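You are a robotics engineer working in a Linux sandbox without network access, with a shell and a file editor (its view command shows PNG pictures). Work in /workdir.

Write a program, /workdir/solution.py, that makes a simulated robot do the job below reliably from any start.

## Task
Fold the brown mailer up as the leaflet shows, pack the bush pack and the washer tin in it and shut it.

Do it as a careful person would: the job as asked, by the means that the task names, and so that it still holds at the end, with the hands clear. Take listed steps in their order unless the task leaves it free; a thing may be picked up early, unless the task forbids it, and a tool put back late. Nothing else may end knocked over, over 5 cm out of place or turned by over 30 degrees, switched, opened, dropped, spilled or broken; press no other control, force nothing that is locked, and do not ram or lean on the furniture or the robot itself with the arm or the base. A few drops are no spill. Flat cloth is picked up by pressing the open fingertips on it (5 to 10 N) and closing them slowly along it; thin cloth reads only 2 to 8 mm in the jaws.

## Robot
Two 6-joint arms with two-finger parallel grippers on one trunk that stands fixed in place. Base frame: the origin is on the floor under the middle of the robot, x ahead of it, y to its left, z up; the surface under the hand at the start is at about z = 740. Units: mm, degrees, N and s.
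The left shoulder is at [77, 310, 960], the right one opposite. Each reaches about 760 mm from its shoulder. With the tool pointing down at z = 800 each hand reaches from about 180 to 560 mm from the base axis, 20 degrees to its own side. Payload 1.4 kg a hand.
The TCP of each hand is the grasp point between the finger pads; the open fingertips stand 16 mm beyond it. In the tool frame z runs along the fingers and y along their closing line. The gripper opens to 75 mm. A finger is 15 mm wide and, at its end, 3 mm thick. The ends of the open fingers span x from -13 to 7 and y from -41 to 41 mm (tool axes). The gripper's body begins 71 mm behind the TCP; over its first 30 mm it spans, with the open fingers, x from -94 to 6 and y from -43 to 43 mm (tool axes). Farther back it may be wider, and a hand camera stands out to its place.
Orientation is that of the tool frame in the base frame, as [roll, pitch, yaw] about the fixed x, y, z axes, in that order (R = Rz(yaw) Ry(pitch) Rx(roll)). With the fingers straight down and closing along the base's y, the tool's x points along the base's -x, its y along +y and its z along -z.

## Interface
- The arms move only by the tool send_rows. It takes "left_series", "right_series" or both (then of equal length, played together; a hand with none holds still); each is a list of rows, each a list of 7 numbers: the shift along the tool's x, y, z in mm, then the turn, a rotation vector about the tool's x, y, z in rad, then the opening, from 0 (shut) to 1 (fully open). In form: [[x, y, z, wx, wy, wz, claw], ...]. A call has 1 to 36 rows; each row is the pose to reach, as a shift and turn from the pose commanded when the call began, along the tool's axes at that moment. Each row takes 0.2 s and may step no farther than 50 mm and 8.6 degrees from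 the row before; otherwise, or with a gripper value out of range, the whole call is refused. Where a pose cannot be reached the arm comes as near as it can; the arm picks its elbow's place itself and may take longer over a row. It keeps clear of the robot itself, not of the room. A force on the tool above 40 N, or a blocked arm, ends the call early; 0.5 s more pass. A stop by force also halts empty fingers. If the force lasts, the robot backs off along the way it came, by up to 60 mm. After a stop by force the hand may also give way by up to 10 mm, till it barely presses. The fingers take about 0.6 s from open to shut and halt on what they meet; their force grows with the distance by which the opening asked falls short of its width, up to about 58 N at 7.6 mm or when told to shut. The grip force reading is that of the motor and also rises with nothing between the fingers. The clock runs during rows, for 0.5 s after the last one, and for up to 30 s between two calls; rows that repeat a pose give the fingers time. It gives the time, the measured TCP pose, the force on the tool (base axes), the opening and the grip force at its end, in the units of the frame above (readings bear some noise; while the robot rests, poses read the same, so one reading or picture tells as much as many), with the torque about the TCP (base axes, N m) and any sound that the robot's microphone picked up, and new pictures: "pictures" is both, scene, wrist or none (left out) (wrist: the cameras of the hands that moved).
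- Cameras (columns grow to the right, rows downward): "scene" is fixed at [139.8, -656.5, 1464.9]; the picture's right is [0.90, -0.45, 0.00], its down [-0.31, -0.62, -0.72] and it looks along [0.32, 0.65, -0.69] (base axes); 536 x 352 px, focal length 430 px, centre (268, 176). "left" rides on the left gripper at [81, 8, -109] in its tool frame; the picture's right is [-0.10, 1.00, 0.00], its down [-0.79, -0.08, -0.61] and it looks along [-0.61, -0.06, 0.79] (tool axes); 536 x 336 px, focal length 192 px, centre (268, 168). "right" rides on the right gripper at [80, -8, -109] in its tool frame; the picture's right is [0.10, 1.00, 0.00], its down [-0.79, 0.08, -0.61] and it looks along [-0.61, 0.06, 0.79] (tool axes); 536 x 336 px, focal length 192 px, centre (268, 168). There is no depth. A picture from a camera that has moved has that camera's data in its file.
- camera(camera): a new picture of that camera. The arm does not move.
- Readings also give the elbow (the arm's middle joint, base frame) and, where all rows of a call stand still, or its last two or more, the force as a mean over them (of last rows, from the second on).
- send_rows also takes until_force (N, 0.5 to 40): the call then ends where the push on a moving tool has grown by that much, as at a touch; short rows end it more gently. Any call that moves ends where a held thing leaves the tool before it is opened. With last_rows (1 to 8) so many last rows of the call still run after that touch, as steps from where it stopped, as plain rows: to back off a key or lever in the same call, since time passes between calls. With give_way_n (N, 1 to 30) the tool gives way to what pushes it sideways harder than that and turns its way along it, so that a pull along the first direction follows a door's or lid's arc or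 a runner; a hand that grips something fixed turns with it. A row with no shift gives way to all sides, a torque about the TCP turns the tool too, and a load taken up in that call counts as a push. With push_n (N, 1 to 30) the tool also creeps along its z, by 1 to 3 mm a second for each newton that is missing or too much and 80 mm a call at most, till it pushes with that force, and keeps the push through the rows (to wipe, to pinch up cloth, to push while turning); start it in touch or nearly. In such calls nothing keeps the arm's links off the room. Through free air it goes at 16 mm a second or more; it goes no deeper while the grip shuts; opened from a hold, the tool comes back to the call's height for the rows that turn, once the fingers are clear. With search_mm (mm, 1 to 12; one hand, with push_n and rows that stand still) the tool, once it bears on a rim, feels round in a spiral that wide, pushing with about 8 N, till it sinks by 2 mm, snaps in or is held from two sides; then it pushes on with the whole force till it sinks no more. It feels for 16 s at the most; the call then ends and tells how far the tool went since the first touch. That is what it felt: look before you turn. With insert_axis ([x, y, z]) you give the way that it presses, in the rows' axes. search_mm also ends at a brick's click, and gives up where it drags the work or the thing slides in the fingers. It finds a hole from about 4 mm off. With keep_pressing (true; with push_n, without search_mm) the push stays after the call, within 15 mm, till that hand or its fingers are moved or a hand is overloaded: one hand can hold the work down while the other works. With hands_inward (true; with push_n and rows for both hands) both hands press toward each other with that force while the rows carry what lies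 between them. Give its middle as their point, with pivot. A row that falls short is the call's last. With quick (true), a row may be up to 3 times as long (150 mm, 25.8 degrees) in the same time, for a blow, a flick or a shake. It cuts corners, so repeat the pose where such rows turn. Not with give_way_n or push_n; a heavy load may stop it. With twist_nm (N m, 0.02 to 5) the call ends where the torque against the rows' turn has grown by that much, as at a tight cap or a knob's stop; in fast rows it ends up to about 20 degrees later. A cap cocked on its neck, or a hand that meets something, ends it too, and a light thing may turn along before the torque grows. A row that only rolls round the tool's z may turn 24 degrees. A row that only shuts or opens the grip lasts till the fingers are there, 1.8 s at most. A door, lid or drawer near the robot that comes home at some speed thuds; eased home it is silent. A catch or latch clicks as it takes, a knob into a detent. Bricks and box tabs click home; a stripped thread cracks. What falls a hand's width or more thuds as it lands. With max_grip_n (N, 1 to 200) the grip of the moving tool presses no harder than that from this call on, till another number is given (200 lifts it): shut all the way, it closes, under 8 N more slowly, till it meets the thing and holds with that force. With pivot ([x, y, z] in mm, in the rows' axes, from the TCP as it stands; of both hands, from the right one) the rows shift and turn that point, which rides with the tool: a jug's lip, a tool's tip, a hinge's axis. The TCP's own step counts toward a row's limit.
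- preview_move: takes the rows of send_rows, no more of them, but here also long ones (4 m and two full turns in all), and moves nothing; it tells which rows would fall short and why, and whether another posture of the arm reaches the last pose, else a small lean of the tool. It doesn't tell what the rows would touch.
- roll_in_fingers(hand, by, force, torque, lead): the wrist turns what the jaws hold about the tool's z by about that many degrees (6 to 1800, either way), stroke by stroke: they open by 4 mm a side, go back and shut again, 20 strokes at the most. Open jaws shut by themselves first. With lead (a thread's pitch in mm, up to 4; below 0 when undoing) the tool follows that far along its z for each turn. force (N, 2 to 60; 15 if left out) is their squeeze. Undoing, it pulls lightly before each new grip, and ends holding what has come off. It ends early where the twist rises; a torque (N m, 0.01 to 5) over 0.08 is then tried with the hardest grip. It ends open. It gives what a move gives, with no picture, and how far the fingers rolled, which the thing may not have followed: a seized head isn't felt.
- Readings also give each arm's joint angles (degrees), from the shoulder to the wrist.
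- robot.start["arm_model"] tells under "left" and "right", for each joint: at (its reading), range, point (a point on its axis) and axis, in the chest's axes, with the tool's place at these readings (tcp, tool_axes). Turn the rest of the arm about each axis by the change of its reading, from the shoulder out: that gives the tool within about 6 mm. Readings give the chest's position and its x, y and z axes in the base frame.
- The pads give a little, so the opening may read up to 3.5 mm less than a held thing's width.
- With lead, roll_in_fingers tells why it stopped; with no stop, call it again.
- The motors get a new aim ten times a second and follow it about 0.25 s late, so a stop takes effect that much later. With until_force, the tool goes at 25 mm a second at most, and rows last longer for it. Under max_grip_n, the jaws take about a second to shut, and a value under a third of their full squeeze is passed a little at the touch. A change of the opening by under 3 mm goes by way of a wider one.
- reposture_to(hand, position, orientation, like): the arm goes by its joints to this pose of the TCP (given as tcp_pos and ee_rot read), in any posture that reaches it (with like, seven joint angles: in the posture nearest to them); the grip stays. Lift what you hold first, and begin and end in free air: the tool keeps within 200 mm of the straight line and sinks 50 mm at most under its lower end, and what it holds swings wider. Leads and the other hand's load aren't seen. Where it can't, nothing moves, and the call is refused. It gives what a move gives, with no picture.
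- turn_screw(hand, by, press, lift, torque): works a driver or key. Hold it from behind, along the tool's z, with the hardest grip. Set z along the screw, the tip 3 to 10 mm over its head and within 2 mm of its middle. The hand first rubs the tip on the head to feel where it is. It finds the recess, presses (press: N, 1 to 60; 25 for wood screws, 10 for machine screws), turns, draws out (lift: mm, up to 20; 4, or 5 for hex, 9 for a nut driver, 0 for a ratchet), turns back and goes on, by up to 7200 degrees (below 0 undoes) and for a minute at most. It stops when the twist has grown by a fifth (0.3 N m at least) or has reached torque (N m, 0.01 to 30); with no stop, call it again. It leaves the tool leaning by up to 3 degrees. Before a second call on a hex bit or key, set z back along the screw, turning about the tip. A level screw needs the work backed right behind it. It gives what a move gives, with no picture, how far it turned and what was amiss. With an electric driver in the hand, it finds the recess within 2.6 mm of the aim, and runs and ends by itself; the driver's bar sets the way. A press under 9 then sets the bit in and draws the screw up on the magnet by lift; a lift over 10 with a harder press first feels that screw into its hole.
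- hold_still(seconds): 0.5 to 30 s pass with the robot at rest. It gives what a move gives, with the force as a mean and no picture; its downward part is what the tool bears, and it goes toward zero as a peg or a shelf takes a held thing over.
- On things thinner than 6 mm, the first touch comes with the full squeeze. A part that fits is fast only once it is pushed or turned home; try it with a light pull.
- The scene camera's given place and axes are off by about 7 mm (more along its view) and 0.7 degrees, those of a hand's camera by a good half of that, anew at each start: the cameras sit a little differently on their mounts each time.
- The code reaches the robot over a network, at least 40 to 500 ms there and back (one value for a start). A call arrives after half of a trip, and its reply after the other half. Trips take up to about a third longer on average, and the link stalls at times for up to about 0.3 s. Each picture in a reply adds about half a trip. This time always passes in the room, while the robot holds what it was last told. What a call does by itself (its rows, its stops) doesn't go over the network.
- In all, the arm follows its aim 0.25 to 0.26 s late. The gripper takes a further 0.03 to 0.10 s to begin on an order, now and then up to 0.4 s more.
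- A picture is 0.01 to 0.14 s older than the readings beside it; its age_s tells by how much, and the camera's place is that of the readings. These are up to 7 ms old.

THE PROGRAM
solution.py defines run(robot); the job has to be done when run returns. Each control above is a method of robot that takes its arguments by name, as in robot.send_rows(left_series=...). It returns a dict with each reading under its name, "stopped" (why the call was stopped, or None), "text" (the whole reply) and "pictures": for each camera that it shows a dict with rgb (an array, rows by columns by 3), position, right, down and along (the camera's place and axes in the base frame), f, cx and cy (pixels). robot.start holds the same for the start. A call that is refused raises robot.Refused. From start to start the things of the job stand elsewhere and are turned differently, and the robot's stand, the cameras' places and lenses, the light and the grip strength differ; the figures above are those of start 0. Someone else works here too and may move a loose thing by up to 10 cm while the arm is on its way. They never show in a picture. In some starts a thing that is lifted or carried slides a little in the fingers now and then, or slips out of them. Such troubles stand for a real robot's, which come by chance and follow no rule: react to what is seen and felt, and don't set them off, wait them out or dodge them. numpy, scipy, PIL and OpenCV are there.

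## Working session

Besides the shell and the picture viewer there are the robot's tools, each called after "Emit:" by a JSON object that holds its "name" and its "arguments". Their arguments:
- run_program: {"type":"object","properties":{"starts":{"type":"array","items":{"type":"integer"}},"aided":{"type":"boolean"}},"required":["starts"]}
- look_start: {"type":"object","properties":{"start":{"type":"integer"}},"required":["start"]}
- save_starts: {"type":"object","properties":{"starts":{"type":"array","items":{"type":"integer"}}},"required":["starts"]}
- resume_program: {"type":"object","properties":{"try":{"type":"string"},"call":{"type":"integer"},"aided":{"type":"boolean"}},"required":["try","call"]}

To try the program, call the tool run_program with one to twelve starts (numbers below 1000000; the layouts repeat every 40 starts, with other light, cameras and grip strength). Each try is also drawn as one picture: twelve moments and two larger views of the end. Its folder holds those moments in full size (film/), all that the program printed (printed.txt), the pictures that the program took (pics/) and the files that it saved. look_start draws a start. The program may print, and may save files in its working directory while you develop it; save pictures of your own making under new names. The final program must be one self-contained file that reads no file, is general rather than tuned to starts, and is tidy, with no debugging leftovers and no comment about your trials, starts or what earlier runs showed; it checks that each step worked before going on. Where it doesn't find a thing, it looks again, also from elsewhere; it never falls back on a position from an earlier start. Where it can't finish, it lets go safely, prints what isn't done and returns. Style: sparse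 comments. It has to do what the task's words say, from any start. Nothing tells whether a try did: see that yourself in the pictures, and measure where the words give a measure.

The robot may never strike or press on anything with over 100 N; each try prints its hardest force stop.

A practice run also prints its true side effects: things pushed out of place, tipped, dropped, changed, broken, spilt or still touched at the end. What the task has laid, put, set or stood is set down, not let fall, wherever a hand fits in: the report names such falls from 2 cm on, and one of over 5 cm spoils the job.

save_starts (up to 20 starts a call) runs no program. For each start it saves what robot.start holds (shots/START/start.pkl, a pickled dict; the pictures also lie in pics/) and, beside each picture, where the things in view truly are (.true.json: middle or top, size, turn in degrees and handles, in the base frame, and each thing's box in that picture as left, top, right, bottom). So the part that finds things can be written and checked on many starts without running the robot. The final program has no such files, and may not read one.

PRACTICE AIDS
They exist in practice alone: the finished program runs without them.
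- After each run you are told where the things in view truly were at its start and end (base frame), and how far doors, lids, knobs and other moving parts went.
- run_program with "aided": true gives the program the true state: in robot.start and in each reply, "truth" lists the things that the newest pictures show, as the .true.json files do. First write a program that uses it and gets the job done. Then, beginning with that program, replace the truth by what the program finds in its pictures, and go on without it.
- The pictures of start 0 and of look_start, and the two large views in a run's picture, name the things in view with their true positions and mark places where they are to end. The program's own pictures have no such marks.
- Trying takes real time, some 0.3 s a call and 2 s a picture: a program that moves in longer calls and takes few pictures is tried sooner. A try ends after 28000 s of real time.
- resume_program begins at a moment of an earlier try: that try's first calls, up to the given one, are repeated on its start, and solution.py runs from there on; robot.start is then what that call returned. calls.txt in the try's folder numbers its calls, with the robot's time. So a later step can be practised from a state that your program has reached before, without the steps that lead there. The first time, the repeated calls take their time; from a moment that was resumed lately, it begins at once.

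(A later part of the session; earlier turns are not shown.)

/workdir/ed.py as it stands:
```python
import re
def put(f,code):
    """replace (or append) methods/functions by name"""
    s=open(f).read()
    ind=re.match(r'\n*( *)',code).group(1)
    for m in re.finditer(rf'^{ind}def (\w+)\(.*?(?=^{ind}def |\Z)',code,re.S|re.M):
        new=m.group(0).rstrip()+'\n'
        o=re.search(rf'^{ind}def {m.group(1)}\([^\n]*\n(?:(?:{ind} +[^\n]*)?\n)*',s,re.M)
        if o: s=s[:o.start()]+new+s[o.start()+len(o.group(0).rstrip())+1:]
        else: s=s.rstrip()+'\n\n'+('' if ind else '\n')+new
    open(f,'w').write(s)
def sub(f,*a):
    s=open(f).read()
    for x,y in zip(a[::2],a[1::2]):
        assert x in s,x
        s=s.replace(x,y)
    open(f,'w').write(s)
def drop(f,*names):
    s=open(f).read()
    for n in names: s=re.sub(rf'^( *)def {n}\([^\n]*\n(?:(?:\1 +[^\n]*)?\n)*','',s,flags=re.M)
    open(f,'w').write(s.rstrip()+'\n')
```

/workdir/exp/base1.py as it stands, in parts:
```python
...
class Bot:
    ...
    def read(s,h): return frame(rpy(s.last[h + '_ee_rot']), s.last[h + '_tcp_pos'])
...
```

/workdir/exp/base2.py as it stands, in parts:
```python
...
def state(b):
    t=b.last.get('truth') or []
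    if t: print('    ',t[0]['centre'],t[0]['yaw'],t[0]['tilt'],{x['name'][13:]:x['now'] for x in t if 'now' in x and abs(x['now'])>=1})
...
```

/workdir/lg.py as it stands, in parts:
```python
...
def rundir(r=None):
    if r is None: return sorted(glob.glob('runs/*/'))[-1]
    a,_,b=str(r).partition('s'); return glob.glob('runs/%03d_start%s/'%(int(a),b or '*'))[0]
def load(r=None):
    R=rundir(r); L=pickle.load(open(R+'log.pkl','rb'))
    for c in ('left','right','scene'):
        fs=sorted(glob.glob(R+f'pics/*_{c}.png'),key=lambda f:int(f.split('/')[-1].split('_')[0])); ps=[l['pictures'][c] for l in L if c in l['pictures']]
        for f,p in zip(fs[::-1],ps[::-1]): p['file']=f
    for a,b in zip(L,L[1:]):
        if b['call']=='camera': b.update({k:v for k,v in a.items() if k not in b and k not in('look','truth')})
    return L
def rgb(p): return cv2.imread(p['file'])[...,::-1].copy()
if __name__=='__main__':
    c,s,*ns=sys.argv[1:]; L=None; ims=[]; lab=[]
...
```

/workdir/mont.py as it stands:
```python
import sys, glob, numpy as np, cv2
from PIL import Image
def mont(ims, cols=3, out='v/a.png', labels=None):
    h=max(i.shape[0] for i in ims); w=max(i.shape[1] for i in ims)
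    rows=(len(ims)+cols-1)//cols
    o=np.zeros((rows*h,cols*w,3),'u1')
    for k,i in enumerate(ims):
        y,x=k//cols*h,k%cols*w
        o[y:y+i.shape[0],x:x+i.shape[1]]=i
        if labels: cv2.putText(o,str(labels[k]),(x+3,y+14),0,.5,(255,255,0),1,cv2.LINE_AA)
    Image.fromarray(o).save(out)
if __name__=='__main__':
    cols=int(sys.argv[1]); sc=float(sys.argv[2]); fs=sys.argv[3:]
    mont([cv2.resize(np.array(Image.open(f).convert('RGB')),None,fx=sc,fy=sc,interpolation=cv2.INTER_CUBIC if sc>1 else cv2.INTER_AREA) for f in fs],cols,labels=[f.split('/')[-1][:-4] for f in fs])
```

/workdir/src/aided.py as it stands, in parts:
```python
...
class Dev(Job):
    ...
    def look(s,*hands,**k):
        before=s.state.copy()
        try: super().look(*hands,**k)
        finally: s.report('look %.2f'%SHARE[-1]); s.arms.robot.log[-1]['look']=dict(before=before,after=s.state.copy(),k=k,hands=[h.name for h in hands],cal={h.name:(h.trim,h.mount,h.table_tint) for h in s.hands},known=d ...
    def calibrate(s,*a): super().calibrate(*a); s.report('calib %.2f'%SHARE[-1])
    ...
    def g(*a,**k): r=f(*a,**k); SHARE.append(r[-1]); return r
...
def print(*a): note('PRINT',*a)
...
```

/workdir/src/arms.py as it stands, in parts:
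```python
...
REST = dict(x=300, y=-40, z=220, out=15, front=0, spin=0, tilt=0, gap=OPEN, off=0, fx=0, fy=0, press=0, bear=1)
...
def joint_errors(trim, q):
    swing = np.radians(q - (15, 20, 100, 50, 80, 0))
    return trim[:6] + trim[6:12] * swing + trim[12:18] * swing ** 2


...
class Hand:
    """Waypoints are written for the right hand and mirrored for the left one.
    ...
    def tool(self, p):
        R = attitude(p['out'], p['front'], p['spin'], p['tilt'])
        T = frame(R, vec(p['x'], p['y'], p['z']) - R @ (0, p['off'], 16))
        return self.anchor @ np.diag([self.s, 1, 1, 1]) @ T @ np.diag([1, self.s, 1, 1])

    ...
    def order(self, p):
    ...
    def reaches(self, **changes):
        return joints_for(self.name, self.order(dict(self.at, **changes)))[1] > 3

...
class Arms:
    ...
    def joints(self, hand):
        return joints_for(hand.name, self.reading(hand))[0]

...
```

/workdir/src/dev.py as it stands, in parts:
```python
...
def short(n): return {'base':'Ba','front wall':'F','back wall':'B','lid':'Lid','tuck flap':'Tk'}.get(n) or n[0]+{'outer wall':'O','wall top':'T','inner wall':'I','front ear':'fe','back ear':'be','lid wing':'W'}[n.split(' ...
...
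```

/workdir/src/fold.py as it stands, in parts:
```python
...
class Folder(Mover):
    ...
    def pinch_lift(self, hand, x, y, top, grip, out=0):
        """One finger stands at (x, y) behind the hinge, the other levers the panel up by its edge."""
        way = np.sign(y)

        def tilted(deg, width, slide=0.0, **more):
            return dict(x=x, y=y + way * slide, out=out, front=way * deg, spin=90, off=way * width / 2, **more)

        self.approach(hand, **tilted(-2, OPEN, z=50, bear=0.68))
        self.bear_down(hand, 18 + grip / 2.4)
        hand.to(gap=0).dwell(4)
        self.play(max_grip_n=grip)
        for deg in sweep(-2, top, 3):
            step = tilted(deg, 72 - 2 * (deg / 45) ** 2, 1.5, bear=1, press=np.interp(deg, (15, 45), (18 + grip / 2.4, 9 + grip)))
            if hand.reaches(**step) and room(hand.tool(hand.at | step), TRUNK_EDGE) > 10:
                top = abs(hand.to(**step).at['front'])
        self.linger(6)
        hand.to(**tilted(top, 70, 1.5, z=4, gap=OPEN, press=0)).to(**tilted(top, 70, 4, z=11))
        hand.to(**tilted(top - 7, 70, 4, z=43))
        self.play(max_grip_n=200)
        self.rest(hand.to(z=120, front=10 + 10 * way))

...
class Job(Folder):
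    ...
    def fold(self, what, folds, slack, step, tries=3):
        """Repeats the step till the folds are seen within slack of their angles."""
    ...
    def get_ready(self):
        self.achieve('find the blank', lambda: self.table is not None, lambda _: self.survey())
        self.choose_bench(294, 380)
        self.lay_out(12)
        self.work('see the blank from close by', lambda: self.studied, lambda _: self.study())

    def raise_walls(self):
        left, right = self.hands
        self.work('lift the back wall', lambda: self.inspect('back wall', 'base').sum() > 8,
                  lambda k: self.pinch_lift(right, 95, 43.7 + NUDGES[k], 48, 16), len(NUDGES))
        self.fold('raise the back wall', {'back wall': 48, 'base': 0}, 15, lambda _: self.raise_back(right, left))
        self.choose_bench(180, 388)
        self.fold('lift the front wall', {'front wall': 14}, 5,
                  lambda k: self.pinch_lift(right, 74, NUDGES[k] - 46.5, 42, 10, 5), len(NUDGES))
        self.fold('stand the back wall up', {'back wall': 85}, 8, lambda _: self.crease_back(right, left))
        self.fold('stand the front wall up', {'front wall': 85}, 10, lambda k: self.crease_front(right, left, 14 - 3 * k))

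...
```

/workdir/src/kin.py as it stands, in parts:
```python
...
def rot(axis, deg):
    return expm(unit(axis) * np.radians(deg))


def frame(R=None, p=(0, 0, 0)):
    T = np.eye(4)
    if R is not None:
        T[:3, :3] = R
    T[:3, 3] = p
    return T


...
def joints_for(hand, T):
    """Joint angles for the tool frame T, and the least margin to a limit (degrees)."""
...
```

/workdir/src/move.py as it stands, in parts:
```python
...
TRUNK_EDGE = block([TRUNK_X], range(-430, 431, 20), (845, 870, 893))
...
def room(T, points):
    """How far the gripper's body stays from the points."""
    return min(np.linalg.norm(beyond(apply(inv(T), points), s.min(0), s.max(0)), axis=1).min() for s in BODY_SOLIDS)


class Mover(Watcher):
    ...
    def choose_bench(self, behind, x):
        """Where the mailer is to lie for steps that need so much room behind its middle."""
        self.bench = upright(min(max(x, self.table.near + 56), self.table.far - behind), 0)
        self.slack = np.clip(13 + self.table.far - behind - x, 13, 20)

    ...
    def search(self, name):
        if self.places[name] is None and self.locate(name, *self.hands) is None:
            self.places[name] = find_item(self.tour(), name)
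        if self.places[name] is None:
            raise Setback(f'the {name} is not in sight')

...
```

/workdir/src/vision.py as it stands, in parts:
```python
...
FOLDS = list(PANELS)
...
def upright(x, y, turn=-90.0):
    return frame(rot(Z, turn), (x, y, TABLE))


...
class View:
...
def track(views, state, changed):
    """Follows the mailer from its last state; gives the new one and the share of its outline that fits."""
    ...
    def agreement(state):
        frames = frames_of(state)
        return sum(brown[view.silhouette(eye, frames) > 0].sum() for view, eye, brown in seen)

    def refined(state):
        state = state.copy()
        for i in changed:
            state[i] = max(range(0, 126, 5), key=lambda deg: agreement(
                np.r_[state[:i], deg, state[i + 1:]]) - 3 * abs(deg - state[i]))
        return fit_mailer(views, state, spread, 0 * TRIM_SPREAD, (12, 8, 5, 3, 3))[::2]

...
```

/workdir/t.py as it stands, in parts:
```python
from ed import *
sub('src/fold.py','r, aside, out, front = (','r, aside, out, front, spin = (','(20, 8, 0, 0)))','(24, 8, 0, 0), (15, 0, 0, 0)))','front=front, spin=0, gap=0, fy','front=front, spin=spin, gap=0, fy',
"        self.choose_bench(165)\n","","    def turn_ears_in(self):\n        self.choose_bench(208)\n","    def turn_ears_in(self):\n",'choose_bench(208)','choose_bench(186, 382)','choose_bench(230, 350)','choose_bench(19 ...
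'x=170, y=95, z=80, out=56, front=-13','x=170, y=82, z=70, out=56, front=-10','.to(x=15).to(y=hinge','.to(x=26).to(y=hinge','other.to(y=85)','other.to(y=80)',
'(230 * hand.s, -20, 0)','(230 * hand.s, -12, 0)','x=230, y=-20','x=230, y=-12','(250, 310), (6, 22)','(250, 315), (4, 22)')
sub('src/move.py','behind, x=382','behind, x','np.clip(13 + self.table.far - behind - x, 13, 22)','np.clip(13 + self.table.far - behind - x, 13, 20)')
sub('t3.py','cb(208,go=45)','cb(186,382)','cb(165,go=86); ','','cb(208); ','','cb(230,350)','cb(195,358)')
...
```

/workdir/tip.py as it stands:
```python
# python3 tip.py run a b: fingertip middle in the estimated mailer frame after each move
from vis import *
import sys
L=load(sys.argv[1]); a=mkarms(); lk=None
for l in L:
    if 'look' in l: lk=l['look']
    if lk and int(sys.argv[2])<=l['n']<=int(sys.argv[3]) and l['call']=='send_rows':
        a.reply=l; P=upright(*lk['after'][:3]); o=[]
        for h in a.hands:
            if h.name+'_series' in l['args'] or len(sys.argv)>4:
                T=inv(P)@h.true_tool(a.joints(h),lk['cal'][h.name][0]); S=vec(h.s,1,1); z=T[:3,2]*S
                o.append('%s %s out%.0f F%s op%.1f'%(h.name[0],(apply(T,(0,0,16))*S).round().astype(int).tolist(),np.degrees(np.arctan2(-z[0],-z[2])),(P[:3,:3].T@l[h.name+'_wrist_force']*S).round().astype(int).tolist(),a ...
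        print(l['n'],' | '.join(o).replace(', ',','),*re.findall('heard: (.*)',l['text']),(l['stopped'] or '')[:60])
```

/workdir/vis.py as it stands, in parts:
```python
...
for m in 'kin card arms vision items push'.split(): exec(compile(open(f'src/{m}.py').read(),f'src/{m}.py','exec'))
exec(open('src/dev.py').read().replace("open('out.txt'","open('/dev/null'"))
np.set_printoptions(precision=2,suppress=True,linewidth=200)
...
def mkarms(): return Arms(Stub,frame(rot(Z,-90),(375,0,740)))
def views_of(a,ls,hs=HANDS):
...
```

```bash
cd /workdir; nproc; cat lg.py | head -30; cat > tk.py <<'E'
# python3 tk.py runs(comma) regex: re-run the tracker on logged looks with changed folds
import os; os.environ['OMP_NUM_THREADS']=os.environ['OPENBLAS_NUM_THREADS']='1'
from vis import *
import sys,multiprocessing as mp
cv2.setNumThreads(1)
def one(run):
    L=load(run); a=mkarms(); o=[]; n=0
    for i,l in enumerate(L):
        k=l.get('look')
        if not k or not k['hands']: continue
        ch=k['k'].get('changed',())
        if not any(re.search(sys.argv[2],c) for c in ch): continue
        for h in a.hands: h.trim,h.mount,h.table_tint=k['cal'][h.name]
        vs=views_of(a,L[i-len(k['hands'])+1:i+1])
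        st,share=track(vs,k['before'],[3+FOLDS.index(c) for c in ch])
        fresh={t['name'][13:] for m in L[i-len(k['hands'])+1:i+1] for t in m.get('truth') or []}
        n+=1
        bad=['%s %.0f%s/%.0f(was %.0f)'%(short(c),k['known'].get(c,0),'?'*(c not in fresh),st[3+FOLDS.index(c)],k['after'][3+FOLDS.index(c)]) for c in ch if abs(st[3+FOLDS.index(c)]-k['known'].get(c,0))>float(sys.argv[3])]
        if bad: o.append('%d: %s'%(l['n'],' '.join(bad)))
    return '%s (%d) %s'%(run,n,' | '.join(o))
if __name__=='__main__':
    runs=sys.argv[1].split(',')
    if 's' not in runs[0]: runs=[r+'s'+d.split('start')[1] for r in runs for d in sorted(os.listdir('runs')) if d.startswith('%03d_'%int(r))]
    with mp.Pool() as p: print('\n'.join(p.map(one,runs,1)))
E
python3 - <<'E'
from ed import *
sub('src/vision.py','range(0, 126, 5)','range(-40 * (\'ear\' in FOLDS[i - 3]), 126, 5)','- 3 * abs(deg - state[i])','- 0.5 * abs(deg - state[i])')
E
time python3 tk.py 66 'ear|wing' 14
```

```text
2
import glob,pickle,sys,numpy as np,cv2
from mont import mont
def rundir(r=None):
    if r is None: return sorted(glob.glob('runs/*/'))[-1]
    a,_,b=str(r).partition('s'); return glob.glob('runs/%03d_start%s/'%(int(a),b or '*'))[0]
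def load(r=None):
    R=rundir(r); L=pickle.load(open(R+'log.pkl','rb'))
    for c in ('left','right','scene'):
        fs=sorted(glob.glob(R+f'pics/*_{c}.png'),key=lambda f:int(f.split('/')[-1].split('_')[0])); ps=[l['pictures'][c] for l in L if c in l['pictures']]
        for f,p in zip(fs[::-1],ps[::-1]): p['file']=f
    for a,b in zip(L,L[1:]):
        if b['call']=='camera': b.update({k:v for k,v in a.items() if k not in b and k not in('look','truth')})
    return L
def rgb(p): return cv2.imread(p['file'])[...,::-1].copy()
if __name__=='__main__':
    c,s,*ns=sys.argv[1:]; L=None; ims=[]; lab=[]
    for n in ns:
        if ':' in n or L is None:
            r,_,n=n.rpartition(':'); L={l['n']:l for l in load(r or None)}
        cam=n.lstrip('0123456789')
        for k,p in L[int(n.rstrip('lrs'))]['pictures'].items():
            if not cam or k[0] in cam: ims.append(cv2.resize(rgb(p)[:336],None,fx=float(s),fy=float(s),interpolation=cv2.INTER_AREA)); lab.append(n)
    mont(ims,int(c),labels=lab)
66s106 (0) 
66s121 (0) 
66s144 (0) 
66s49 (0) 
66s54 (0) 
66s55 (0) 
66s63 (0) 
66s69 (0) 
66s71 (0) 
66s73 (0) 
66s79 (0) 
66s86 (0) 
real	0m0.704s
user	0m0.874s
sys	0m0.075s
```

```bash
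cd /workdir; python3 - <<'E'
from lg import *
L=load('66s144')
print([(l['n'],l['look']['k'],l['look']['hands']) for l in L if 'look' in l][20:30])
E
ls runs/066_start144 runs/066_start144/pics | head -20; git status 2>/dev/null | head -3
```

```text
[(254, {}, ['left', 'right']), (265, {'changed': ()}, ['left', 'right']), (269, {}, ['right', 'left']), (280, {'changed': ()}, ['left', 'right']), (284, {}, ['left', 'right']), (295, {'changed': ()}, ['left', 'right']), (299, {}, ['left', 'right']), (311, {'changed': ('front wall',)}, ['left', 'right']), (315, {'changed': ()}, ['left', 'right']), (319, {}, ['left', 'right'])]
runs/066_start144:
calls.txt
film
film.png
log.pkl
out.txt
pics
printed.txt
snaps.pkl
solution.py

runs/066_start144/pics:
000_left.json
000_left.png
000_right.json
000_right.png
000_scene.json
000_scene.png
006_left.json
006_left.png
```

```bash
cd /workdir; python3 - <<'E'
from ed import *
sub('src/dev.py',"s.arms.robot.log[-1]['look']=dict(","s.arms.robot.log[-1].setdefault('first',dict(before=before,k=k)); s.arms.robot.log[-1]['look']=dict(")
E
cat > tk.py <<'E'
# python3 tk.py runs stageA stageB tol fold=prior...: re-run the tracker at logged inspections
import os; os.environ['OMP_NUM_THREADS']=os.environ['OPENBLAS_NUM_THREADS']='1'
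from vis import *
import sys,multiprocessing as mp
cv2.setNumThreads(1)
def one(run):
    L=load(run); a=mkarms(); o=[]; n=0; S=pickle.load(open(rundir(run)+'snaps.pkl','rb'))
    marks={x.split()[1][:3]:int(x.split()[3]) for x in open(rundir(run)+'out.txt') if x.startswith('==')}
    A,B=(int(x) if x.isdigit() else marks.get(x,9999) for x in sys.argv[2:4])
    for i,l in enumerate(L):
        k=l.get('look')
        if not k or not k['hands'] or l['n'] not in S or not A<=l['n']<=B: continue
        for h in a.hands: h.trim,h.mount,h.table_tint=k['cal'][h.name]
        vs=views_of(a,L[i-1:i+1]); bad=[]
        fresh={t['name'][13:] for m in L[i-1:i+1] for t in m.get('truth') or []}
        for group in sys.argv[5:]:
            ch={[f for f in FOLDS if short(f)==g.split('=')[0]][0]:float(g.split('=')[1]) for g in group.split(',')}
            st=k['before'].copy(); ix=[3+FOLDS.index(c) for c in ch]; st[ix]=list(ch.values())
            st,share=track(vs,st,ix); n+=1
            bad+=['%s %.0f%s/%.0f'%(short(c),k['known'].get(c,0),'?'*(c not in fresh),st[3+FOLDS.index(c)]) for c in ch if abs(st[3+FOLDS.index(c)]-k['known'].get(c,0))>float(sys.argv[4])]
        if bad: o.append('%d: %s'%(l['n'],' '.join(bad)))
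    return '%s (%d) %s'%(run,n,' | '.join(o))
if __name__=='__main__':
    runs=sys.argv[1].split(',')
    if 's' not in runs[0]: runs=[r+'s'+d.split('start')[1] for r in runs for d in sorted(os.listdir('runs')) if d.startswith('%03d_'%int(r))]
    with mp.Pool() as p: sys.stdout.write('\n'.join(p.map(one,runs,1))+'\n')
E
time python3 tk.py 66 tur loc 20 rbe=85,rfe=90 lbe=85,lfe=90
```

```text
66s106 (8) 277: rfe -10/89 lfe -10/90 | 298: lfe -10/93
66s121 (8) 330: rbe 1?/99 rfe -14?/90 | 351: lbe -12?/96 lfe -14?/90
66s144 (8) 315: rbe 1?/-26 | 336: rbe 1?/-24 lfe -13/93
66s49 (10) 286: lfe -10/94 | 296: lfe -10/90 | 317: lfe -10/90
66s54 (0) 
66s55 (8) 261: lfe -13/91 | 282: rbe 1?/96 rfe -13?/89 lfe -13/92 | 303: lbe -12?/95 lfe -13?/90
66s63 (8) 273: rfe -12/90 lfe -12/90 | 294: lfe -12/90
66s69 (6) 319: rbe 1?/-24 | 340: rbe 1?/-25
66s71 (10) 366: rbe -0?/-21 rfe -1/90 lfe -1/90 | 387: lfe -1/90 | 397: rfe 92/-5 lbe -21/133 lfe -1/90
66s73 (8) 288: lfe -10/90 | 309: rbe -11?/99 lfe -10/93 | 330: lbe -11?/96
66s79 (8) 289: rbe 1?/-20 lfe -11/93 | 310: rbe 1?/-23 lfe -11/93
66s86 (6) 333: rbe 1?/-19 rfe -12?/90 lfe -12?/90 | 354: lfe -12?/91Traceback (most recent call last):
  File "<stdin>", line 2, in <module>
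  File "/workdir/ed.py", line 15, in sub
    assert x in s,x
           ^^^^^^
AssertionError: s.arms.robot.log[-1]['look']=dict(

real	0m8.533s
user	0m15.569s
sys	0m0.400s
```

```bash
cd /workdir; python3 - <<'E'
from ed import *
sub('src/aided.py',"s.arms.robot.log[-1]['look']=dict(","s.arms.robot.log[-1].setdefault('first',dict(before=before,k=k)); s.arms.robot.log[-1]['look']=dict(")
E
python3 tk.py 66 pre shu 9 rW=91 lW=91 Tk=48; for s in 144 79; do awk '/== lock/,/== shut/' runs/066_start$s/out.txt | cut -c1-130 | grep -v -E '^[0-9]+ (bush|washer)'| sed -E 's/ (rfe|lfe|rbe|lbe)=[-0-9]+//g'; done
```

```text
66s106 (12) 495: lW 93/39 Tk 0?/49
66s121 (12) 580: Tk 0?/50
66s144 (18) 554: lW 1/12
66s49 (12) 506: lW 94/41 Tk 0?/50
66s54 (0) 
66s55 (12) 458: lW 95/39 Tk 0?/49
66s63 (12) 456: rW 93/103 | 470: rW 93/103 Tk 0?/51
66s69 (24) 
66s71 (0) 
66s73 (12) 506: Tk 0?/50
66s79 (18) 
66s86 (18) 
== lock_sides() @ 372 t 788
-- roll the right wall in
375 look 0.89 (382.9 14.7 0.2 y-85.4 t0)  | err [4,4,0] B=91
379 look 0.73 (383.0 14.8 0.1 y-85.4 t0) B93 | err [4,4,-1]
  ! 385 heard: click, click
393 look 0.80 (385.7 15.6 1.3 y-85.0 t1) rfe90 rO90 rT80 rI100 | err [3,3,-1] B=73 rT=62 rI=105
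-- click the right tabs home
-- roll the left wall in
397 look 0.84 (385.6 15.8 1.5 y-84.9 t1) F91 B72 rbe-32 | err [2,2,-1]
  ! 403 heard: click, click
411 look 0.83 (386.3 14.1 1.5 y-85.2 t1) rbe-29 lfe90 lbe-31 lO90 lT80 lI100 | err [5,3,-1] lT=67 lI=104
-- click the left tabs home
== pack() @ 412 t 881
-- pack the washer tin
415 look 0.83 (386.3 14.1 1.5 y-85.2 t1)  | err [5,4,-1]
426 look 0.90 (386.1 14.2 1.6 y-85.2 t1)  | err [6,3,-1]
434 look 0.70 (385.5 6.4 1.5 y-84.1 t1)  | err [1,2,-1]
-- pack the bush pack
442 look 0.83 (385.8 6.3 1.3 y-84.1 t2)  | err [4,3,-1]
466 look 0.82 (385.5 6.3 1.5 y-84.2 t1)  | err [2,4,0]
474 look 0.78 (384.9 9.9 1.3 y-84.8 t1)  | err [5,3,0]
== prepare_lid() @ 480 t 1005
-- fold the right lid wing
483 look 0.84 (384.9 9.8 1.3 y-84.9 t1)  | err [4,3,-1]
487 look 0.76 (384.9 9.8 1.3 y-84.8 t1)  | err [3,4,-1]
497 look 0.74 (382.1 17.3 1.3 y-83.3 t1)  | err [5,2,-1] rW=130
-- fold the left lid wing
501 look 0.65 (382.0 17.3 1.3 y-83.2 t1)  | err [6,1,-1] rW=130
511 look 0.65 (378.1 10.2 1.3 y-86.0 t1)  | err [5,4,-1] F=97 rW=130 lW=122
-- fold the tuck flap
515 look 0.60 (378.1 10.3 1.5 y-86.1 t1)  | err [3,5,0] F=100 rW=130 lW=122
525 look 0.73 (379.0 10.4 1.3 y-86.2 t1)  | err [5,3,-1] F=100 rW=130 lW=122
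529 look 0.60 (379.0 10.6 1.4 y-86.1 t1)  | err [3,4,0] F=101 rW=130 lW=122
539 look 0.68 (379.3 10.5 1.3 y-85.9 t1)  | err [5,4,-1] F=100 rW=130 lW=122
543 look 0.59 (379.1 10.6 1.4 y-85.9 t1)  | err [2,5,-1] F=101 Lid=4 rW=130 lW=122
554 look 0.72 (379.7 10.7 1.3 y-85.9 t1) lbe-29 | err [5,3,-1] F=100 rW=130 lW=122
FAILED Unfinished('could not fold the tuck flap')
== lock_sides() @ 346 t 648
-- roll the right wall in
349 look 0.86 (396.2 -0.0 0.1 y-85.8 t0)  | err [-3,4,1] B=90 rO=5 rT=-6 rI=-5
353 look 0.79 (396.1 0.2 0.0 y-85.8 t0) B91 | err [-3,7,1]
  ! 360 heard: click, click
369 look 0.67 (399.3 1.1 1.4 y-85.7 t1) rfe90 rO90 rT74 rI105 lbe-21 | err [-6,6,1] rT=62
-- click the right tabs home
-- roll the left wall in
373 look 0.80 (399.4 1.0 1.5 y-85.6 t1) F90 B70 rbe-30 | err [-6,4,1] rT=80 rI=100
  ! 379 heard: click, click
387 look 0.87 (401.9 -1.0 1.6 y-86.0 t1) lfe90 lbe-28 lO90 lT80 lI100 | err [-5,6,0] rT=80 rI=100 lT=65 lI=104
-- click the left tabs home
== pack() @ 388 t 740
-- pack the washer tin
391 look 0.88 (401.9 -1.0 1.6 y-86.0 t1)  | err [-3,6,1] rT=80 rI=100
402 look 0.93 (401.9 -1.1 1.7 y-86.1 t1) rbe-28 | err [-2,4,1] rT=80 rI=100
410 look 0.71 (400.5 -8.7 1.7 y-84.7 t1)  | err [-7,5,0] rT=80 rI=100
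-- pack the bush pack
418 look 0.86 (400.3 -8.8 1.6 y-84.6 t1)  | err [-3,6,1] rT=80 rI=100
442 look 0.92 (400.3 -8.6 1.6 y-84.7 t1)  | err [-7,7,1] rT=80 rI=100
450 look 0.81 (399.2 -3.0 1.5 y-86.1 t1)  | err [-3,7,1] rT=80 rI=100
== prepare_lid() @ 456 t 846
-- fold the right lid wing
459 look 0.91 (399.0 -3.0 1.6 y-86.1 t1)  | err [-5,6,1] rT=80 rI=100
463 look 0.76 (399.2 -3.0 1.4 y-86.1 t1)  | err [-1,6,1] rT=80 rI=100
473 look 0.85 (399.0 -3.0 1.6 y-86.1 t1)  | err [-5,7,1] rT=80 rI=100 rW=127
-- fold the left lid wing
477 look 0.70 (399.0 -3.1 1.5 y-86.1 t1)  | err [-3,5,1] rT=80 rI=100 rW=127
487 look 0.82 (397.0 -6.8 1.6 y-87.8 t1)  | err [-5,6,1] rT=80 rI=100 rW=127 lW=118
-- fold the tuck flap
491 look 0.71 (397.1 -6.8 1.5 y-87.8 t1)  | err [-5,7,1] rT=80 rI=100 rW=127 lW=118
501 look 0.84 (398.6 -6.7 1.4 y-87.9 t1)  | err [-5,7,1] rT=80 rI=100 rW=127 lW=118
505 look 0.72 (398.5 -6.7 1.4 y-87.8 t1)  | err [-5,7,1] rT=80 rI=100 rW=127 lW=118
515 look 0.85 (400.1 -6.8 1.4 y-88.0 t1)  | err [-5,7,1] rT=80 rI=100 rW=127 lW=118
519 look 0.72 (400.2 -6.9 1.4 y-88.0 t1)  | err [-6,7,1] rT=80 rI=100 rW=127 lW=118
530 look 0.86 (402.9 -7.0 1.4 y-88.1 t1)  | err [-5,6,1] rT=80 rI=100 rW=127 lW=118
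FAILED Unfinished('could not fold the tuck flap')
```

```bash
cd /workdir; for a in "49 242 246" "63 229 233" "79 245 249" "86 267 271" "69 234 238" "55 216 220" "144 270 274" "106 232 236" "144 240 244" "49 212 216" "55 186 190"; do set -- $a; echo "# $1"; python3 tip.py 66s$1 $2 $3 | cut -c1-90; done
```

```text
# 49
242 r [74,-86,0] out5 F[1,-1,10] op74.8 
243 r [77,-90,-3] out5 F[0,-2,28] op74.8 
244 r [78,-89,-3] out4 F[-1,-2,27] op71.1 
245 r [75,-76,25] out5 F[2,-7,4] op61.5 stopped in row 15 (right hand): the force on the t
246 r [67,-62,58] out7 F[2,-3,0] op73.4 
# 63
229 r [75,-86,0] out5 F[-3,1,12] op74.7 
230 r [77,-90,-3] out4 F[-2,0,28] op74.7 
231 r [77,-89,-3] out4 F[-1,-2,27] op70.7 
232 r [72,-75,25] out6 F[2,-5,4] op62.1 stopped in row 15 (right hand): the force on the t
233 r [69,-62,56] out7 F[-3,4,-2] op74.2 
# 79
245 r [74,-87,0] out5 F[0,-2,10] op74.4 
246 r [77,-90,-3] out4 F[-1,-4,28] op74.4 
247 r [78,-89,-3] out4 F[-2,-1,28] op69.2 
248 r [76,-80,21] out6 F[-2,5,0] op44.6 stopped in row 15 (right hand): the force on the t
249 r [74,-77,18] out7 F[-3,4,-2] op18.4 
# 86
267 r [75,-85,1] out5 F[-3,2,12] op75.0 
268 r [77,-89,-2] out4 F[-1,-1,27] op75.0 
269 r [77,-88,-2] out4 F[-3,2,28] op71.1 
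270 r [76,-85,29] out6 F[-3,5,-1] op58.0 stopped in row 15 (right hand): the force on the 
271 r [73,-78,23] out6 F[-3,4,-2] op23.6 
# 69
234 r [78,-89,-1] out4 F[-1,-2,26] op73.3 
235 r [74,-63,11] out5 F[1,-3,17] op23.5 
237 r [62,-68,28] out10 F[1,-2,2] op55.8 stopped in row 3 (right hand): the force on the t
238 r [56,-41,46] out9 F[-3,6,-2] op67.8 
# 55
216 r [75,-87,0] out5 F[-1,0,9] op75.0 
217 r [79,-90,-4] out4 F[-1,-3,27] op75.0 
218 r [79,-90,-3] out4 F[-3,0,28] op70.2 
219 r [77,-71,17] out5 F[-3,4,20] op49.0 
# 144
270 r [75,-86,1] out5 F[0,-1,12] op74.4 
271 r [78,-88,-3] out4 F[-1,-3,27] op74.3 
272 r [78,-86,-2] out4 F[-1,-2,26] op70.8 
273 r [74,-65,10] out5 F[4,-2,14] op25.9 
# 106
232 r [75,-87,0] out5 F[-2,0,11] op74.8 
233 r [77,-89,-3] out4 F[-1,-3,28] op74.8 
234 r [77,-87,-3] out4 F[-2,-3,27] op71.3 
235 r [75,-72,16] out5 F[-1,2,17] op47.2 
# 144
240 r [95,80,1] out-0 F[-3,3,12] op74.6 
241 r [96,78,-4] out-0 F[-2,-3,30] op74.6 
242 r [96,78,-4] out-0 F[-3,2,31] op70.9 
243 r [97,55,8] out2 F[-4,0,14] op23.5 
# 49
212 r [94,80,-1] out0 F[-2,3,11] op74.8 
213 r [96,78,-5] out-0 F[-2,1,30] op74.8 
214 r [96,78,-5] out-0 F[-2,-2,28] op72.1 
215 r [95,53,5] out2 F[-2,3,13] op20.7 
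# 55
186 r [94,81,0] out0 F[2,-3,12] op75.0 
187 r [96,79,-5] out0 F[0,-2,30] op75.0 
188 r [96,78,-5] out-0 F[-1,1,30] op72.0 
189 r [95,63,15] out1 F[0,6,16] op46.0 
```

```bash
cd /workdir; sed -n 72,112p src/kin.py; python3 - <<'E'
from vis import *
for r,n in (('55',219),('144',273),('106',235),('49',245),('63',232),('79',248),('86',270),('69',235),('69',237)):
    L={l['n']:l for l in load('66s'+r)}; l=L[n]
    import sys
    sys.stdout.write('%s %d rows %d t%.1f %s %s\n'%(r,n,len(l['args']['right_series']),l['time_s']-L[n-1]['time_s'],l['right_joint angles'],[t for t in l['text'].split('\n') if t and not t.startswith(('left_','right_','chest','time','taken'))]))
E
```

```text
def sweep(a, b, step):
    return np.linspace(a, b, 2 + int(abs(b - a) / step))[1:]


JOINT_LO = vec(-148, -88, 2, -88, 2, -118)
JOINT_HI = vec(173, 118, 175, 88, 178, 118)
JOINT_ZERO = vec(0, 0, 90, 90, 90, 0)
JOINT_AT = vec((60, 0, 960), (80, 0, 960), (80, 0, 1224), (325, 0, 1284), (325, 0, 1210), (325, 0, 1210))
TCP_AT = vec(281, 0, 1043.7)


def chain(hand, q):
    """Tool frame, joint axes and joint points for the joint angles q."""
    s = SIDE[hand]
    T, axes, points = frame(p=(0, 300 * s, 0)), [], []
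    for p, a, d in zip(JOINT_AT, (-s * Z, Y, Y, Y, s * X, s * Z), q - JOINT_ZERO):
        axes.append(T[:3, :3] @ a)
        points.append(apply(T, p))
        T = T @ about(p, a, d)
    return T @ frame(DOWN, TCP_AT), np.array(axes), np.array(points)


def joints_for(hand, T):
    """Joint angles for the tool frame T, and the least margin to a limit (degrees)."""
    s = SIDE[hand]
    x, z = T[:3, 0], T[:3, 2]
    w = T[:3, 3] - 166.3 * z - 44 * x - vec(60, 300 * s, 960)
    yaw = np.arctan2(w[1], w[0])
    out, across = vec(np.cos(yaw), np.sin(yaw), 0), vec(-np.sin(yaw), np.cos(yaw), 0)
    pitch = np.arctan2(-z @ out, -z[2])
    side = np.arcsin(np.clip(z @ across, -1, 1))
    r, h = w @ out - 20 + 74 * np.sin(pitch), w[2] + 74 * np.cos(pitch)
    d, fore = np.hypot(r, h), np.hypot(245, 60)
    over = max(0.0, d - 264 - fore + 0.01)
    d -= over
    q2 = np.arctan2(r, h) - np.arccos(np.clip((264 ** 2 + d * d - fore ** 2) / (2 * 264 * d), -1, 1))
    q3 = np.arccos(np.clip((d * d - 264 ** 2 - fore ** 2) / (2 * 264 * fore), -1, 1)) + np.arctan2(60, 245)
    x0 = expm(across * pitch) @ -out
    roll = np.arctan2(np.cross(x0, x) @ z, x0 @ x)
    q = np.degrees([-s * yaw, q2, q3, pitch + np.pi - q2 - q3, np.pi / 2 + s * side, -s * roll])
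    return q, min((q - JOINT_LO).min(), (JOINT_HI - q).min(), (q[2] - 24) / 2) - over
55 219 rows 15 t4.4 [34.6, 67.4, 0.0, 60.1, 86.6, 66.9, -71.9] ["right joints allow a turn about the tool's z of: [200.0, -40.0]"]
144 273 rows 15 t5.9 [37.2, 67.6, 0.0, 60.1, 84.1, 65.9, -67.9] ["right joints allow a turn about the tool's z of: [190.0, -40.0]"]
106 235 rows 15 t4.6 [38.2, 65.2, 0.0, 64.1, 82.5, 67.3, -61.9] ["right joints allow a turn about the tool's z of: [190.0, -50.0]", 'stops so far: 1, the hardest at 45 N']
49 245 rows 15 t3.9 [36.5, 67.1, 0.0, 59.1, 88.5, 68.7, -64.8] ["right joints allow a turn about the tool's z of: [0.0, -50.0]", 'stops so far: 1, the hardest at 42 N', 'stopped in row 15 (right hand): the force on the tool passed its limit at 42 N (the readings are from after the stop); the commanded pose is now the measured one']
63 232 rows 15 t3.8 [36.5, 66.2, 0.0, 59.3, 83.4, 66.7, -66.1] ["right joints allow a turn about the tool's z of: [190.0, -50.0]", 'stops so far: 1, the hardest at 48 N', 'stopped in row 15 (right hand): the force on the tool passed its limit at 48 N (the readings are from after the stop); the commanded pose is now the measured one']
79 248 rows 15 t4.1 [33.9, 68.6, 0.0, 57.1, 90.4, 66.2, -61.4] ["right joints allow a turn about the tool's z of: [0.0, 0.0]", 'stops so far: 1, the hardest at 41 N', 'stopped in row 15 (right hand): the force on the tool passed its limit at 41 N (the readings are from after the stop); the commanded pose is now the measured one']
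86 270 rows 15 t4.4 [34.0, 66.9, 0.0, 60.9, 91.4, 67.4, -63.6] ["right joints allow a turn about the tool's z of: [0.0, 0.0]", 'stops so far: 1, the hardest at 43 N', 'stopped in row 15 (right hand): the force on the tool passed its limit at 43 N (the readings are from after the stop); the commanded pose is now the measured one']
69 235 rows 15 t4.0 [34.6, 69.5, 0.0, 55.9, 85.4, 67.0, -69.3] ["right joints allow a turn about the tool's z of: [200.0, -40.0]"]
69 237 rows 5 t1.3 [34.4, 67.9, 0.0, 55.7, 86.0, 63.6, -61.1] ["right joints allow a turn about the tool's z of: [20.0, -50.0]", 'stops so far: 1, the hardest at 47 N', 'stopped in row 3 (right hand): the force on the tool passed its limit at 47 N (the readings are from after the stop); the commanded pose is now the measured one']
```

```bash
cd /workdir; cat > t7.py <<'E'
for m in 'kin card arms'.split(): exec(open(f'src/{m}.py').read())
np.set_printoptions(precision=0,suppress=True)
for mx in (330,375,392):
    h=Hand('right',frame(rot(Z,-87),(mx,0,740)))
    for x,out in ((74,5),(74,9),(45,5),(30,5),(30,8),(-25,5),(-25,0)):
        p=dict(REST,x=x,y=-48,out=out,front=-42,spin=90,off=-35,z=0,press=19)
        print(mx,x,out,joints_for('right',h.tool(p))[0],joints_for('right',h.order(p))[0])
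E
python3 t7.py; grep -h -A2 'lift the front' runs/066*/out.txt | grep -E 'look' | awk '{print $4,$5,$7,$9,$10,$11,$12,$13}' | head -30
```

```text
330 74 5 [ 39.  57.  80.  77.  64. -64.] [ 39.  59.  81.  66.  65. -67.]
330 74 9 [ 38.  56.  83.  75.  62. -68.] [ 38.  57.  84.  64.  64. -70.]
330 45 5 [ 42.  61.  73.  79.  62. -61.] [ 43.  62.  74.  68.  64. -64.]
330 30 5 [ 44.  63.  69.  81.  61. -60.] [ 44.  64.  70.  70.  63. -62.]
330 30 8 [ 43.  61.  72.  79.  60. -62.] [ 43.  62.  73.  68.  62. -64.]
330 -25 5 [ 49.  72.  48.  89.  58. -55.] [ 49.  74.  50.  78.  61. -57.]
330 -25 0 [ 50.  78.  37.  96.  61. -52.] [ 50.  79.  40.  84.  63. -54.]
375 74 5 [ 35.  66.  62.  87.  66. -68.] [ 36.  67.  64.  76.  67. -70.]
375 74 9 [ 34.  64.  66.  85.  64. -71.] [ 34.  65.  67.  74.  65. -73.]
375 45 5 [ 38.  70.  54.  91.  64. -65.] [ 39.  71.  55.  79.  65. -67.]
375 30 5 [ 40.  73.  48.  93.  63. -63.] [ 40.  74.  50.  82.  65. -66.]
375 30 8 [ 39.  71.  52.  90.  62. -66.] [ 39.  72.  54.  79.  63. -68.]
375 -25 5 [ 45.  89.  14. 108.  60. -59.] [ 45.  91.  14.  87.  63. -61.]
375 -25 0 [ 46.  90.  14. 109.  63. -55.] [ 46.  92.  14.  87.  64. -57.]
392 74 5 [ 34.  70.  54.  92.  66. -69.] [ 34.  71.  56.  80.  67. -71.]
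392 74 9 [ 33.  68.  58.  90.  64. -72.] [ 33.  69.  60.  78.  66. -74.]
392 45 5 [ 37.  75.  43.  97.  65. -66.] [ 37.  76.  45.  85.  66. -68.]
392 30 5 [ 39.  79.  35. 100.  64. -65.] [ 39.  80.  38.  87.  65. -67.]
392 30 8 [ 38.  76.  41.  97.  62. -67.] [ 38.  77.  43.  85.  64. -69.]
392 -25 5 [ 43.  89.  14. 109.  61. -60.] [ 44.  91.  14.  87.  63. -62.]
392 -25 0 [ 45.  90.  14. 110.  64. -57.] [ 45.  92.  14.  87.  65. -58.]
(373.0 9.1 y-87.8 B51 | err [9,6,-2] 
(372.0 9.2 y-86.7 | err [9,7,-2] F=14 
(265.1 -0.3 y-89.4 B37 | err [-2,-4,1] 
(359.0 -6.0 y-83.0 | err [-4,-3,0]  
(376.3 11.5 y-87.1 B51 | err [3,3,-1] 
(380.3 15.8 y-86.4 | err [4,3,-1] F=14 
(379.8 1.6 y-83.6 B51 | err [6,4,-1] 
(387.5 3.3 y-83.1 | err [7,5,-1] F=13 B=45
(310.8 -5.1 y-87.7 B45 | err [-1,2,0] 
(355.4 0.3 y-96.1 | err [9,-18,8]  
(387.2 -6.1 y-87.9 B50 | err [-1,0,0] 
(392.1 -2.1 y-87.2 | err [-1,0,0] F=14 
(394.4 5.1 y-85.5 B51 | err [4,-5,-1] 
(401.8 4.0 y-87.5 | err [4,-5,-1] F=14 
(393.3 -1.2 y-87.2 B52 | err [-1,0,0] 
(412.2 11.0 y-87.8 | err [1,0,0] B=46 
(412.2 11.0 y-87.9 B46 | err [1,0,0] 
(384.8 14.2 y-88.1 | err [0,-1,0] F=15 
(328.7 8.2 y-89.2 B48 | err [-3,5,1] 
(377.2 6.1 y-86.7 | err [-2,6,1]  
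(378.4 -5.1 y-87.6 B51 | err [-5,5,1] 
(386.5 1.8 y-84.7 | err [-5,5,1] F=16 B=45
(390.9 1.0 y-87.3 B50 | err [-5,5,1] 
(317.9 -2.9 y-86.4 B47 | err [0,6,0] 
(375.0 -8.0 y-85.0 | err [-1,8,0]  
```

```bash
cd /workdir; python3 - <<'E'
from vis import *
import sys
for r,n in (('55',219),('144',273),('106',235),('49',245),('63',232),('79',248),('86',270),('69',235),('69',237),('71',0),('73',0),('121',0)):
    Ls=load('66s'+r)
    if not n: n=[l['n'] for l in Ls if l['args'].get('max_grip_n')==10][0]+1
    l=Ls[n]; lk=[m['look'] for m in Ls[:n] if 'look' in m][-1]; a=mkarms(); a.reply=l; h=a.right; h.trim=lk['cal']['right'][0]; h.anchor=upright(*lk['after'][:3])
    p=dict(REST,x=74,y=-48,out=5,front=-42,spin=90,off=-35,z=-2)
    q=a.joints(h)
    sys.stdout.write('%s read %.1f true %.1f | nominal true %.1f read %.1f  F%s op%.0f %s\n'%(r,l['right_joint angles'][4],l['right_joint angles'][4]+joint_errors(h.trim,q)[3],joints_for('right',h.tool(p))[0][3],joints_for('right',h.tool(p))[0][3]-joint_errors(h.trim,q)[3],l['right_wrist_force'],l['right_opening'],bool(l['stopped'])))
sys.stdout.write(str([ (j['range']) for j in Ls[0]['arm_model']['right']['joints']] if 'joints' in Ls[0]['arm_model']['right'] else Ls[0]['arm_model']['right'])[:600])
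E
```

```text
55 read 86.6 true 87.2 | nominal true 89.1 read 88.6  F[4.3, 3.3, 19.5] op49 False
144 read 84.1 true 85.2 | nominal true 88.8 read 87.7  F[-2.3, -3.7, 14.4] op26 False
106 read 82.5 true 84.2 | nominal true 86.5 read 84.8  F[2.0, 1.4, 16.8] op47 False
49 read 88.5 true 89.0 | nominal true 90.8 read 90.3  F[-6.9, -3.1, 3.6] op62 True
63 read 83.4 true 86.7 | nominal true 91.3 read 87.9  F[-4.9, -2.5, 4.0] op62 True
79 read 90.4 true 88.6 | nominal true 94.5 read 96.2  F[4.6, 2.7, -0.4] op45 True
86 read 91.4 true 90.1 | nominal true 92.1 read 93.4  F[4.8, 3.3, -1.1] op58 True
69 read 85.4 true 87.4 | nominal true 91.8 read 89.8  F[-2.5, -1.6, 16.8] op24 False
69 read 86.0 true 88.0 | nominal true 91.8 read 89.8  F[-1.7, -1.4, 1.9] op56 True
71 read 89.8 true 88.7 | nominal true 91.1 read 92.2  F[4.5, 1.8, 16.2] op39 False
73 read 92.0 true 88.2 | nominal true 89.9 read 93.7  F[1.0, 0.8, 23.5] op62 False
121 read 81.6 true 81.7 | nominal true 84.1 read 84.0  F[3.5, 0.8, 14.8] op31 False
{'at': [-0.34, 8.73, 0.0, 88.72, 82.31, 89.68, -0.66], 'range': [[-148.0, 173.0], [-88.0, 118.0], [0.0, 0.0], [2.0, 175.0], [-88.0, 88.0], [2.0, 178.0], [-118.0, 118.0]], 'point': [[60.0, -300.0, -40.9], [80.0, -300.1, 0.0], [80.0, -300.1, 0.0], [120.0, -300.3, 260.9], [370.8, -301.8, 288.7], [410.6, -302.1, 214.8], [371.2, -301.7, 179.4]], 'axis': [[0.0, 0.0, 1.0], [0.006, 1.0, 0.0], [0.0, 0.0, 0.0], [0.006, 1.0, 0.0], [0.006, 1.0, 0.0], [-1.0, 0.006, -0.0043], [0.0043, 0.0056, -1.0]], 'slides': [False, False, False, False, False, False, False], 'tcp': [327.8, -301.2, 48.2], 'tool_axes': [[-1
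```

```bash
cd /workdir; python3 - <<'E'
from ed import *
sub('src/vision.py',"""            state[i] = max(range(-40 * ('ear' in FOLDS[i - 3]), 126, 5), key=lambda deg: agreement(
                np.r_[state[:i], deg, state[i + 1:]]) - 0.5 * abs(deg - state[i]))""",
"""            least, trust = (-40, 0.5) if FOLDS[i - 3].endswith('ear') else (0, 3)
            state[i] = max(range(least, 126, 5), key=lambda deg: agreement(
                np.r_[state[:i], deg, state[i + 1:]]) - trust * abs(deg - state[i]))""")
sub('src/fold.py',"""            if hand.reaches(**step) and room(hand.tool(hand.at | step), TRUNK_EDGE) > 10:""",
"""            T = hand.tool(hand.at | step)
            if hand.reaches(**step) and joints_for(hand.name, T)[1] > 0.5 and room(T, TRUNK_EDGE) > 10:""",
'choose_bench(294, 380)','choose_bench(294, 372)','choose_bench(180, 388)','choose_bench(180, 380)')
drop('src/move.py','lies_at')
E
awk '/== raise/,0' runs/066_start54/out.txt | cut -c1-150; awk '/== raise/,/stand the back/' runs/066_start121/out.txt | cut -c1-150; ls runs/066_start54/film
```

```text
== raise_walls() @ 177 t 199
-- lift the back wall
180 look 0.97 (310.6 -6.0 0.4 y-90.2 t0)  | err [0,3,0]
184 look 0.87 (310.6 -6.0 0.3 y-90.3 t0)  | err [0,2,0]
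195 look 0.97 (307.0 -7.0 0.3 y-90.0 t0)  | err [-1,3,0] B=10
-- raise the back wall
199 look 0.93 (307.1 -7.0 0.3 y-90.0 t0) B11 | err [-1,3,0]
210 look 0.96 (310.7 -5.0 0.0 y-87.6 t0)  | err [-1,2,0] B=46
-- lift the front wall
214 look 0.94 (310.8 -5.1 0.1 y-87.7 t0) B45 | err [-1,2,0]
220 look 0.11 (355.4 0.3 31.0 y-96.1 t34)  | err [9,-18,8]
251 look 0.07  | err [313,-4,-88]
PRINT While trying to bring the blank in front of the robot: the mailer is not clearly seen
254 look 0.11 (355.4 0.3 31.0 y-96.1 t34)  | err [9,-18,8]
285 look 0.07  | err [313,-4,-88]
PRINT While trying to bring the blank in front of the robot: the mailer is not clearly seen
288 look 0.12 (355.4 0.3 31.0 y-96.1 t34)  | err [9,-18,8]
319 look 0.08  | err [313,-4,-88]
PRINT While trying to bring the blank in front of the robot: the mailer is not clearly seen
322 look 0.11 (355.4 0.3 31.0 y-96.1 t34)  | err [9,-18,8]
353 look 0.08  | err [313,-4,-88]
PRINT While trying to bring the blank in front of the robot: the mailer is not clearly seen
356 look 0.11 (355.4 0.3 31.0 y-96.1 t34)  | err [9,-18,8]
387 look 0.08  | err [313,-4,-88]
PRINT While trying to bring the blank in front of the robot: the mailer is not clearly seen
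390 look 0.11 (355.4 0.3 31.0 y-96.1 t34)  | err [9,-18,8]
421 look 0.08  | err [313,-4,-88]
PRINT While trying to bring the blank in front of the robot: the mailer is not clearly seen
FAILED Unfinished('could not bring the blank in front of the robot')
== raise_walls() @ 178 t 252
-- lift the back wall
181 look 0.99 (267.0 3.0 -0.0 y-91.0 t0)  | err [-3,-4,1]
185 look 0.97 (266.8 3.0 0.2 y-90.9 t0)  | err [-3,-4,1]
196 look 0.98 (267.0 2.0 0.1 y-91.0 t0)  | err [-3,-4,1] B=7
200 look 0.92 (267.0 1.6 0.3 y-90.7 t0) B8 | err [-3,-4,1]
211 look 0.97 (265.7 0.3 16.7 y-92.4 t18)  | err [0,-3,2] Ba=18 B=1
-- raise the back wall
215 look 0.84 (265.3 0.2 16.8 y-90.7 t18) B18 | err [-4,-1,0] Ba=18 B=1
226 look 0.91 (265.0 0.0 -0.0 y-89.0 t0)  | err [-3,-4,0] B=38
-- lift the front wall
230 look 0.86 (265.1 -0.3 0.0 y-89.4 t0) B37 | err [-2,-4,1]
236 look 0.94 (359.0 -6.0 -0.0 y-83.0 t0)  | err [-4,-3,0]
240 look 0.90 (358.8 -5.7 0.0 y-83.2 t0)  | err [-4,-4,1]
245 look 0.95 (369.0 -8.0 -0.0 y-85.0 t0)  | err [-4,-3,1]
250 look 0.93 (369.0 -7.9 -0.0 y-84.6 t0)  | err [-4,-3,1]
258 look 0.92 (381.0 -3.0 0.1 y-92.0 t0)  | err [-4,-5,0]
262 look 0.86 (380.5 -3.1 0.3 y-92.0 t0)  | err [-4,-4,1]
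273 look 0.92 (378.0 -2.0 0.1 y-91.0 t0)  | err [-4,-5,0] F=13
-- stand the back wall up
00_0s.png
01_25s.png
02_58s.png
03_75s.png
04_102s.png
05_128s.png
06_162s.png
07_204s.png
08_257s.png
09_309s.png
10_382s.png
11_474s.png
```

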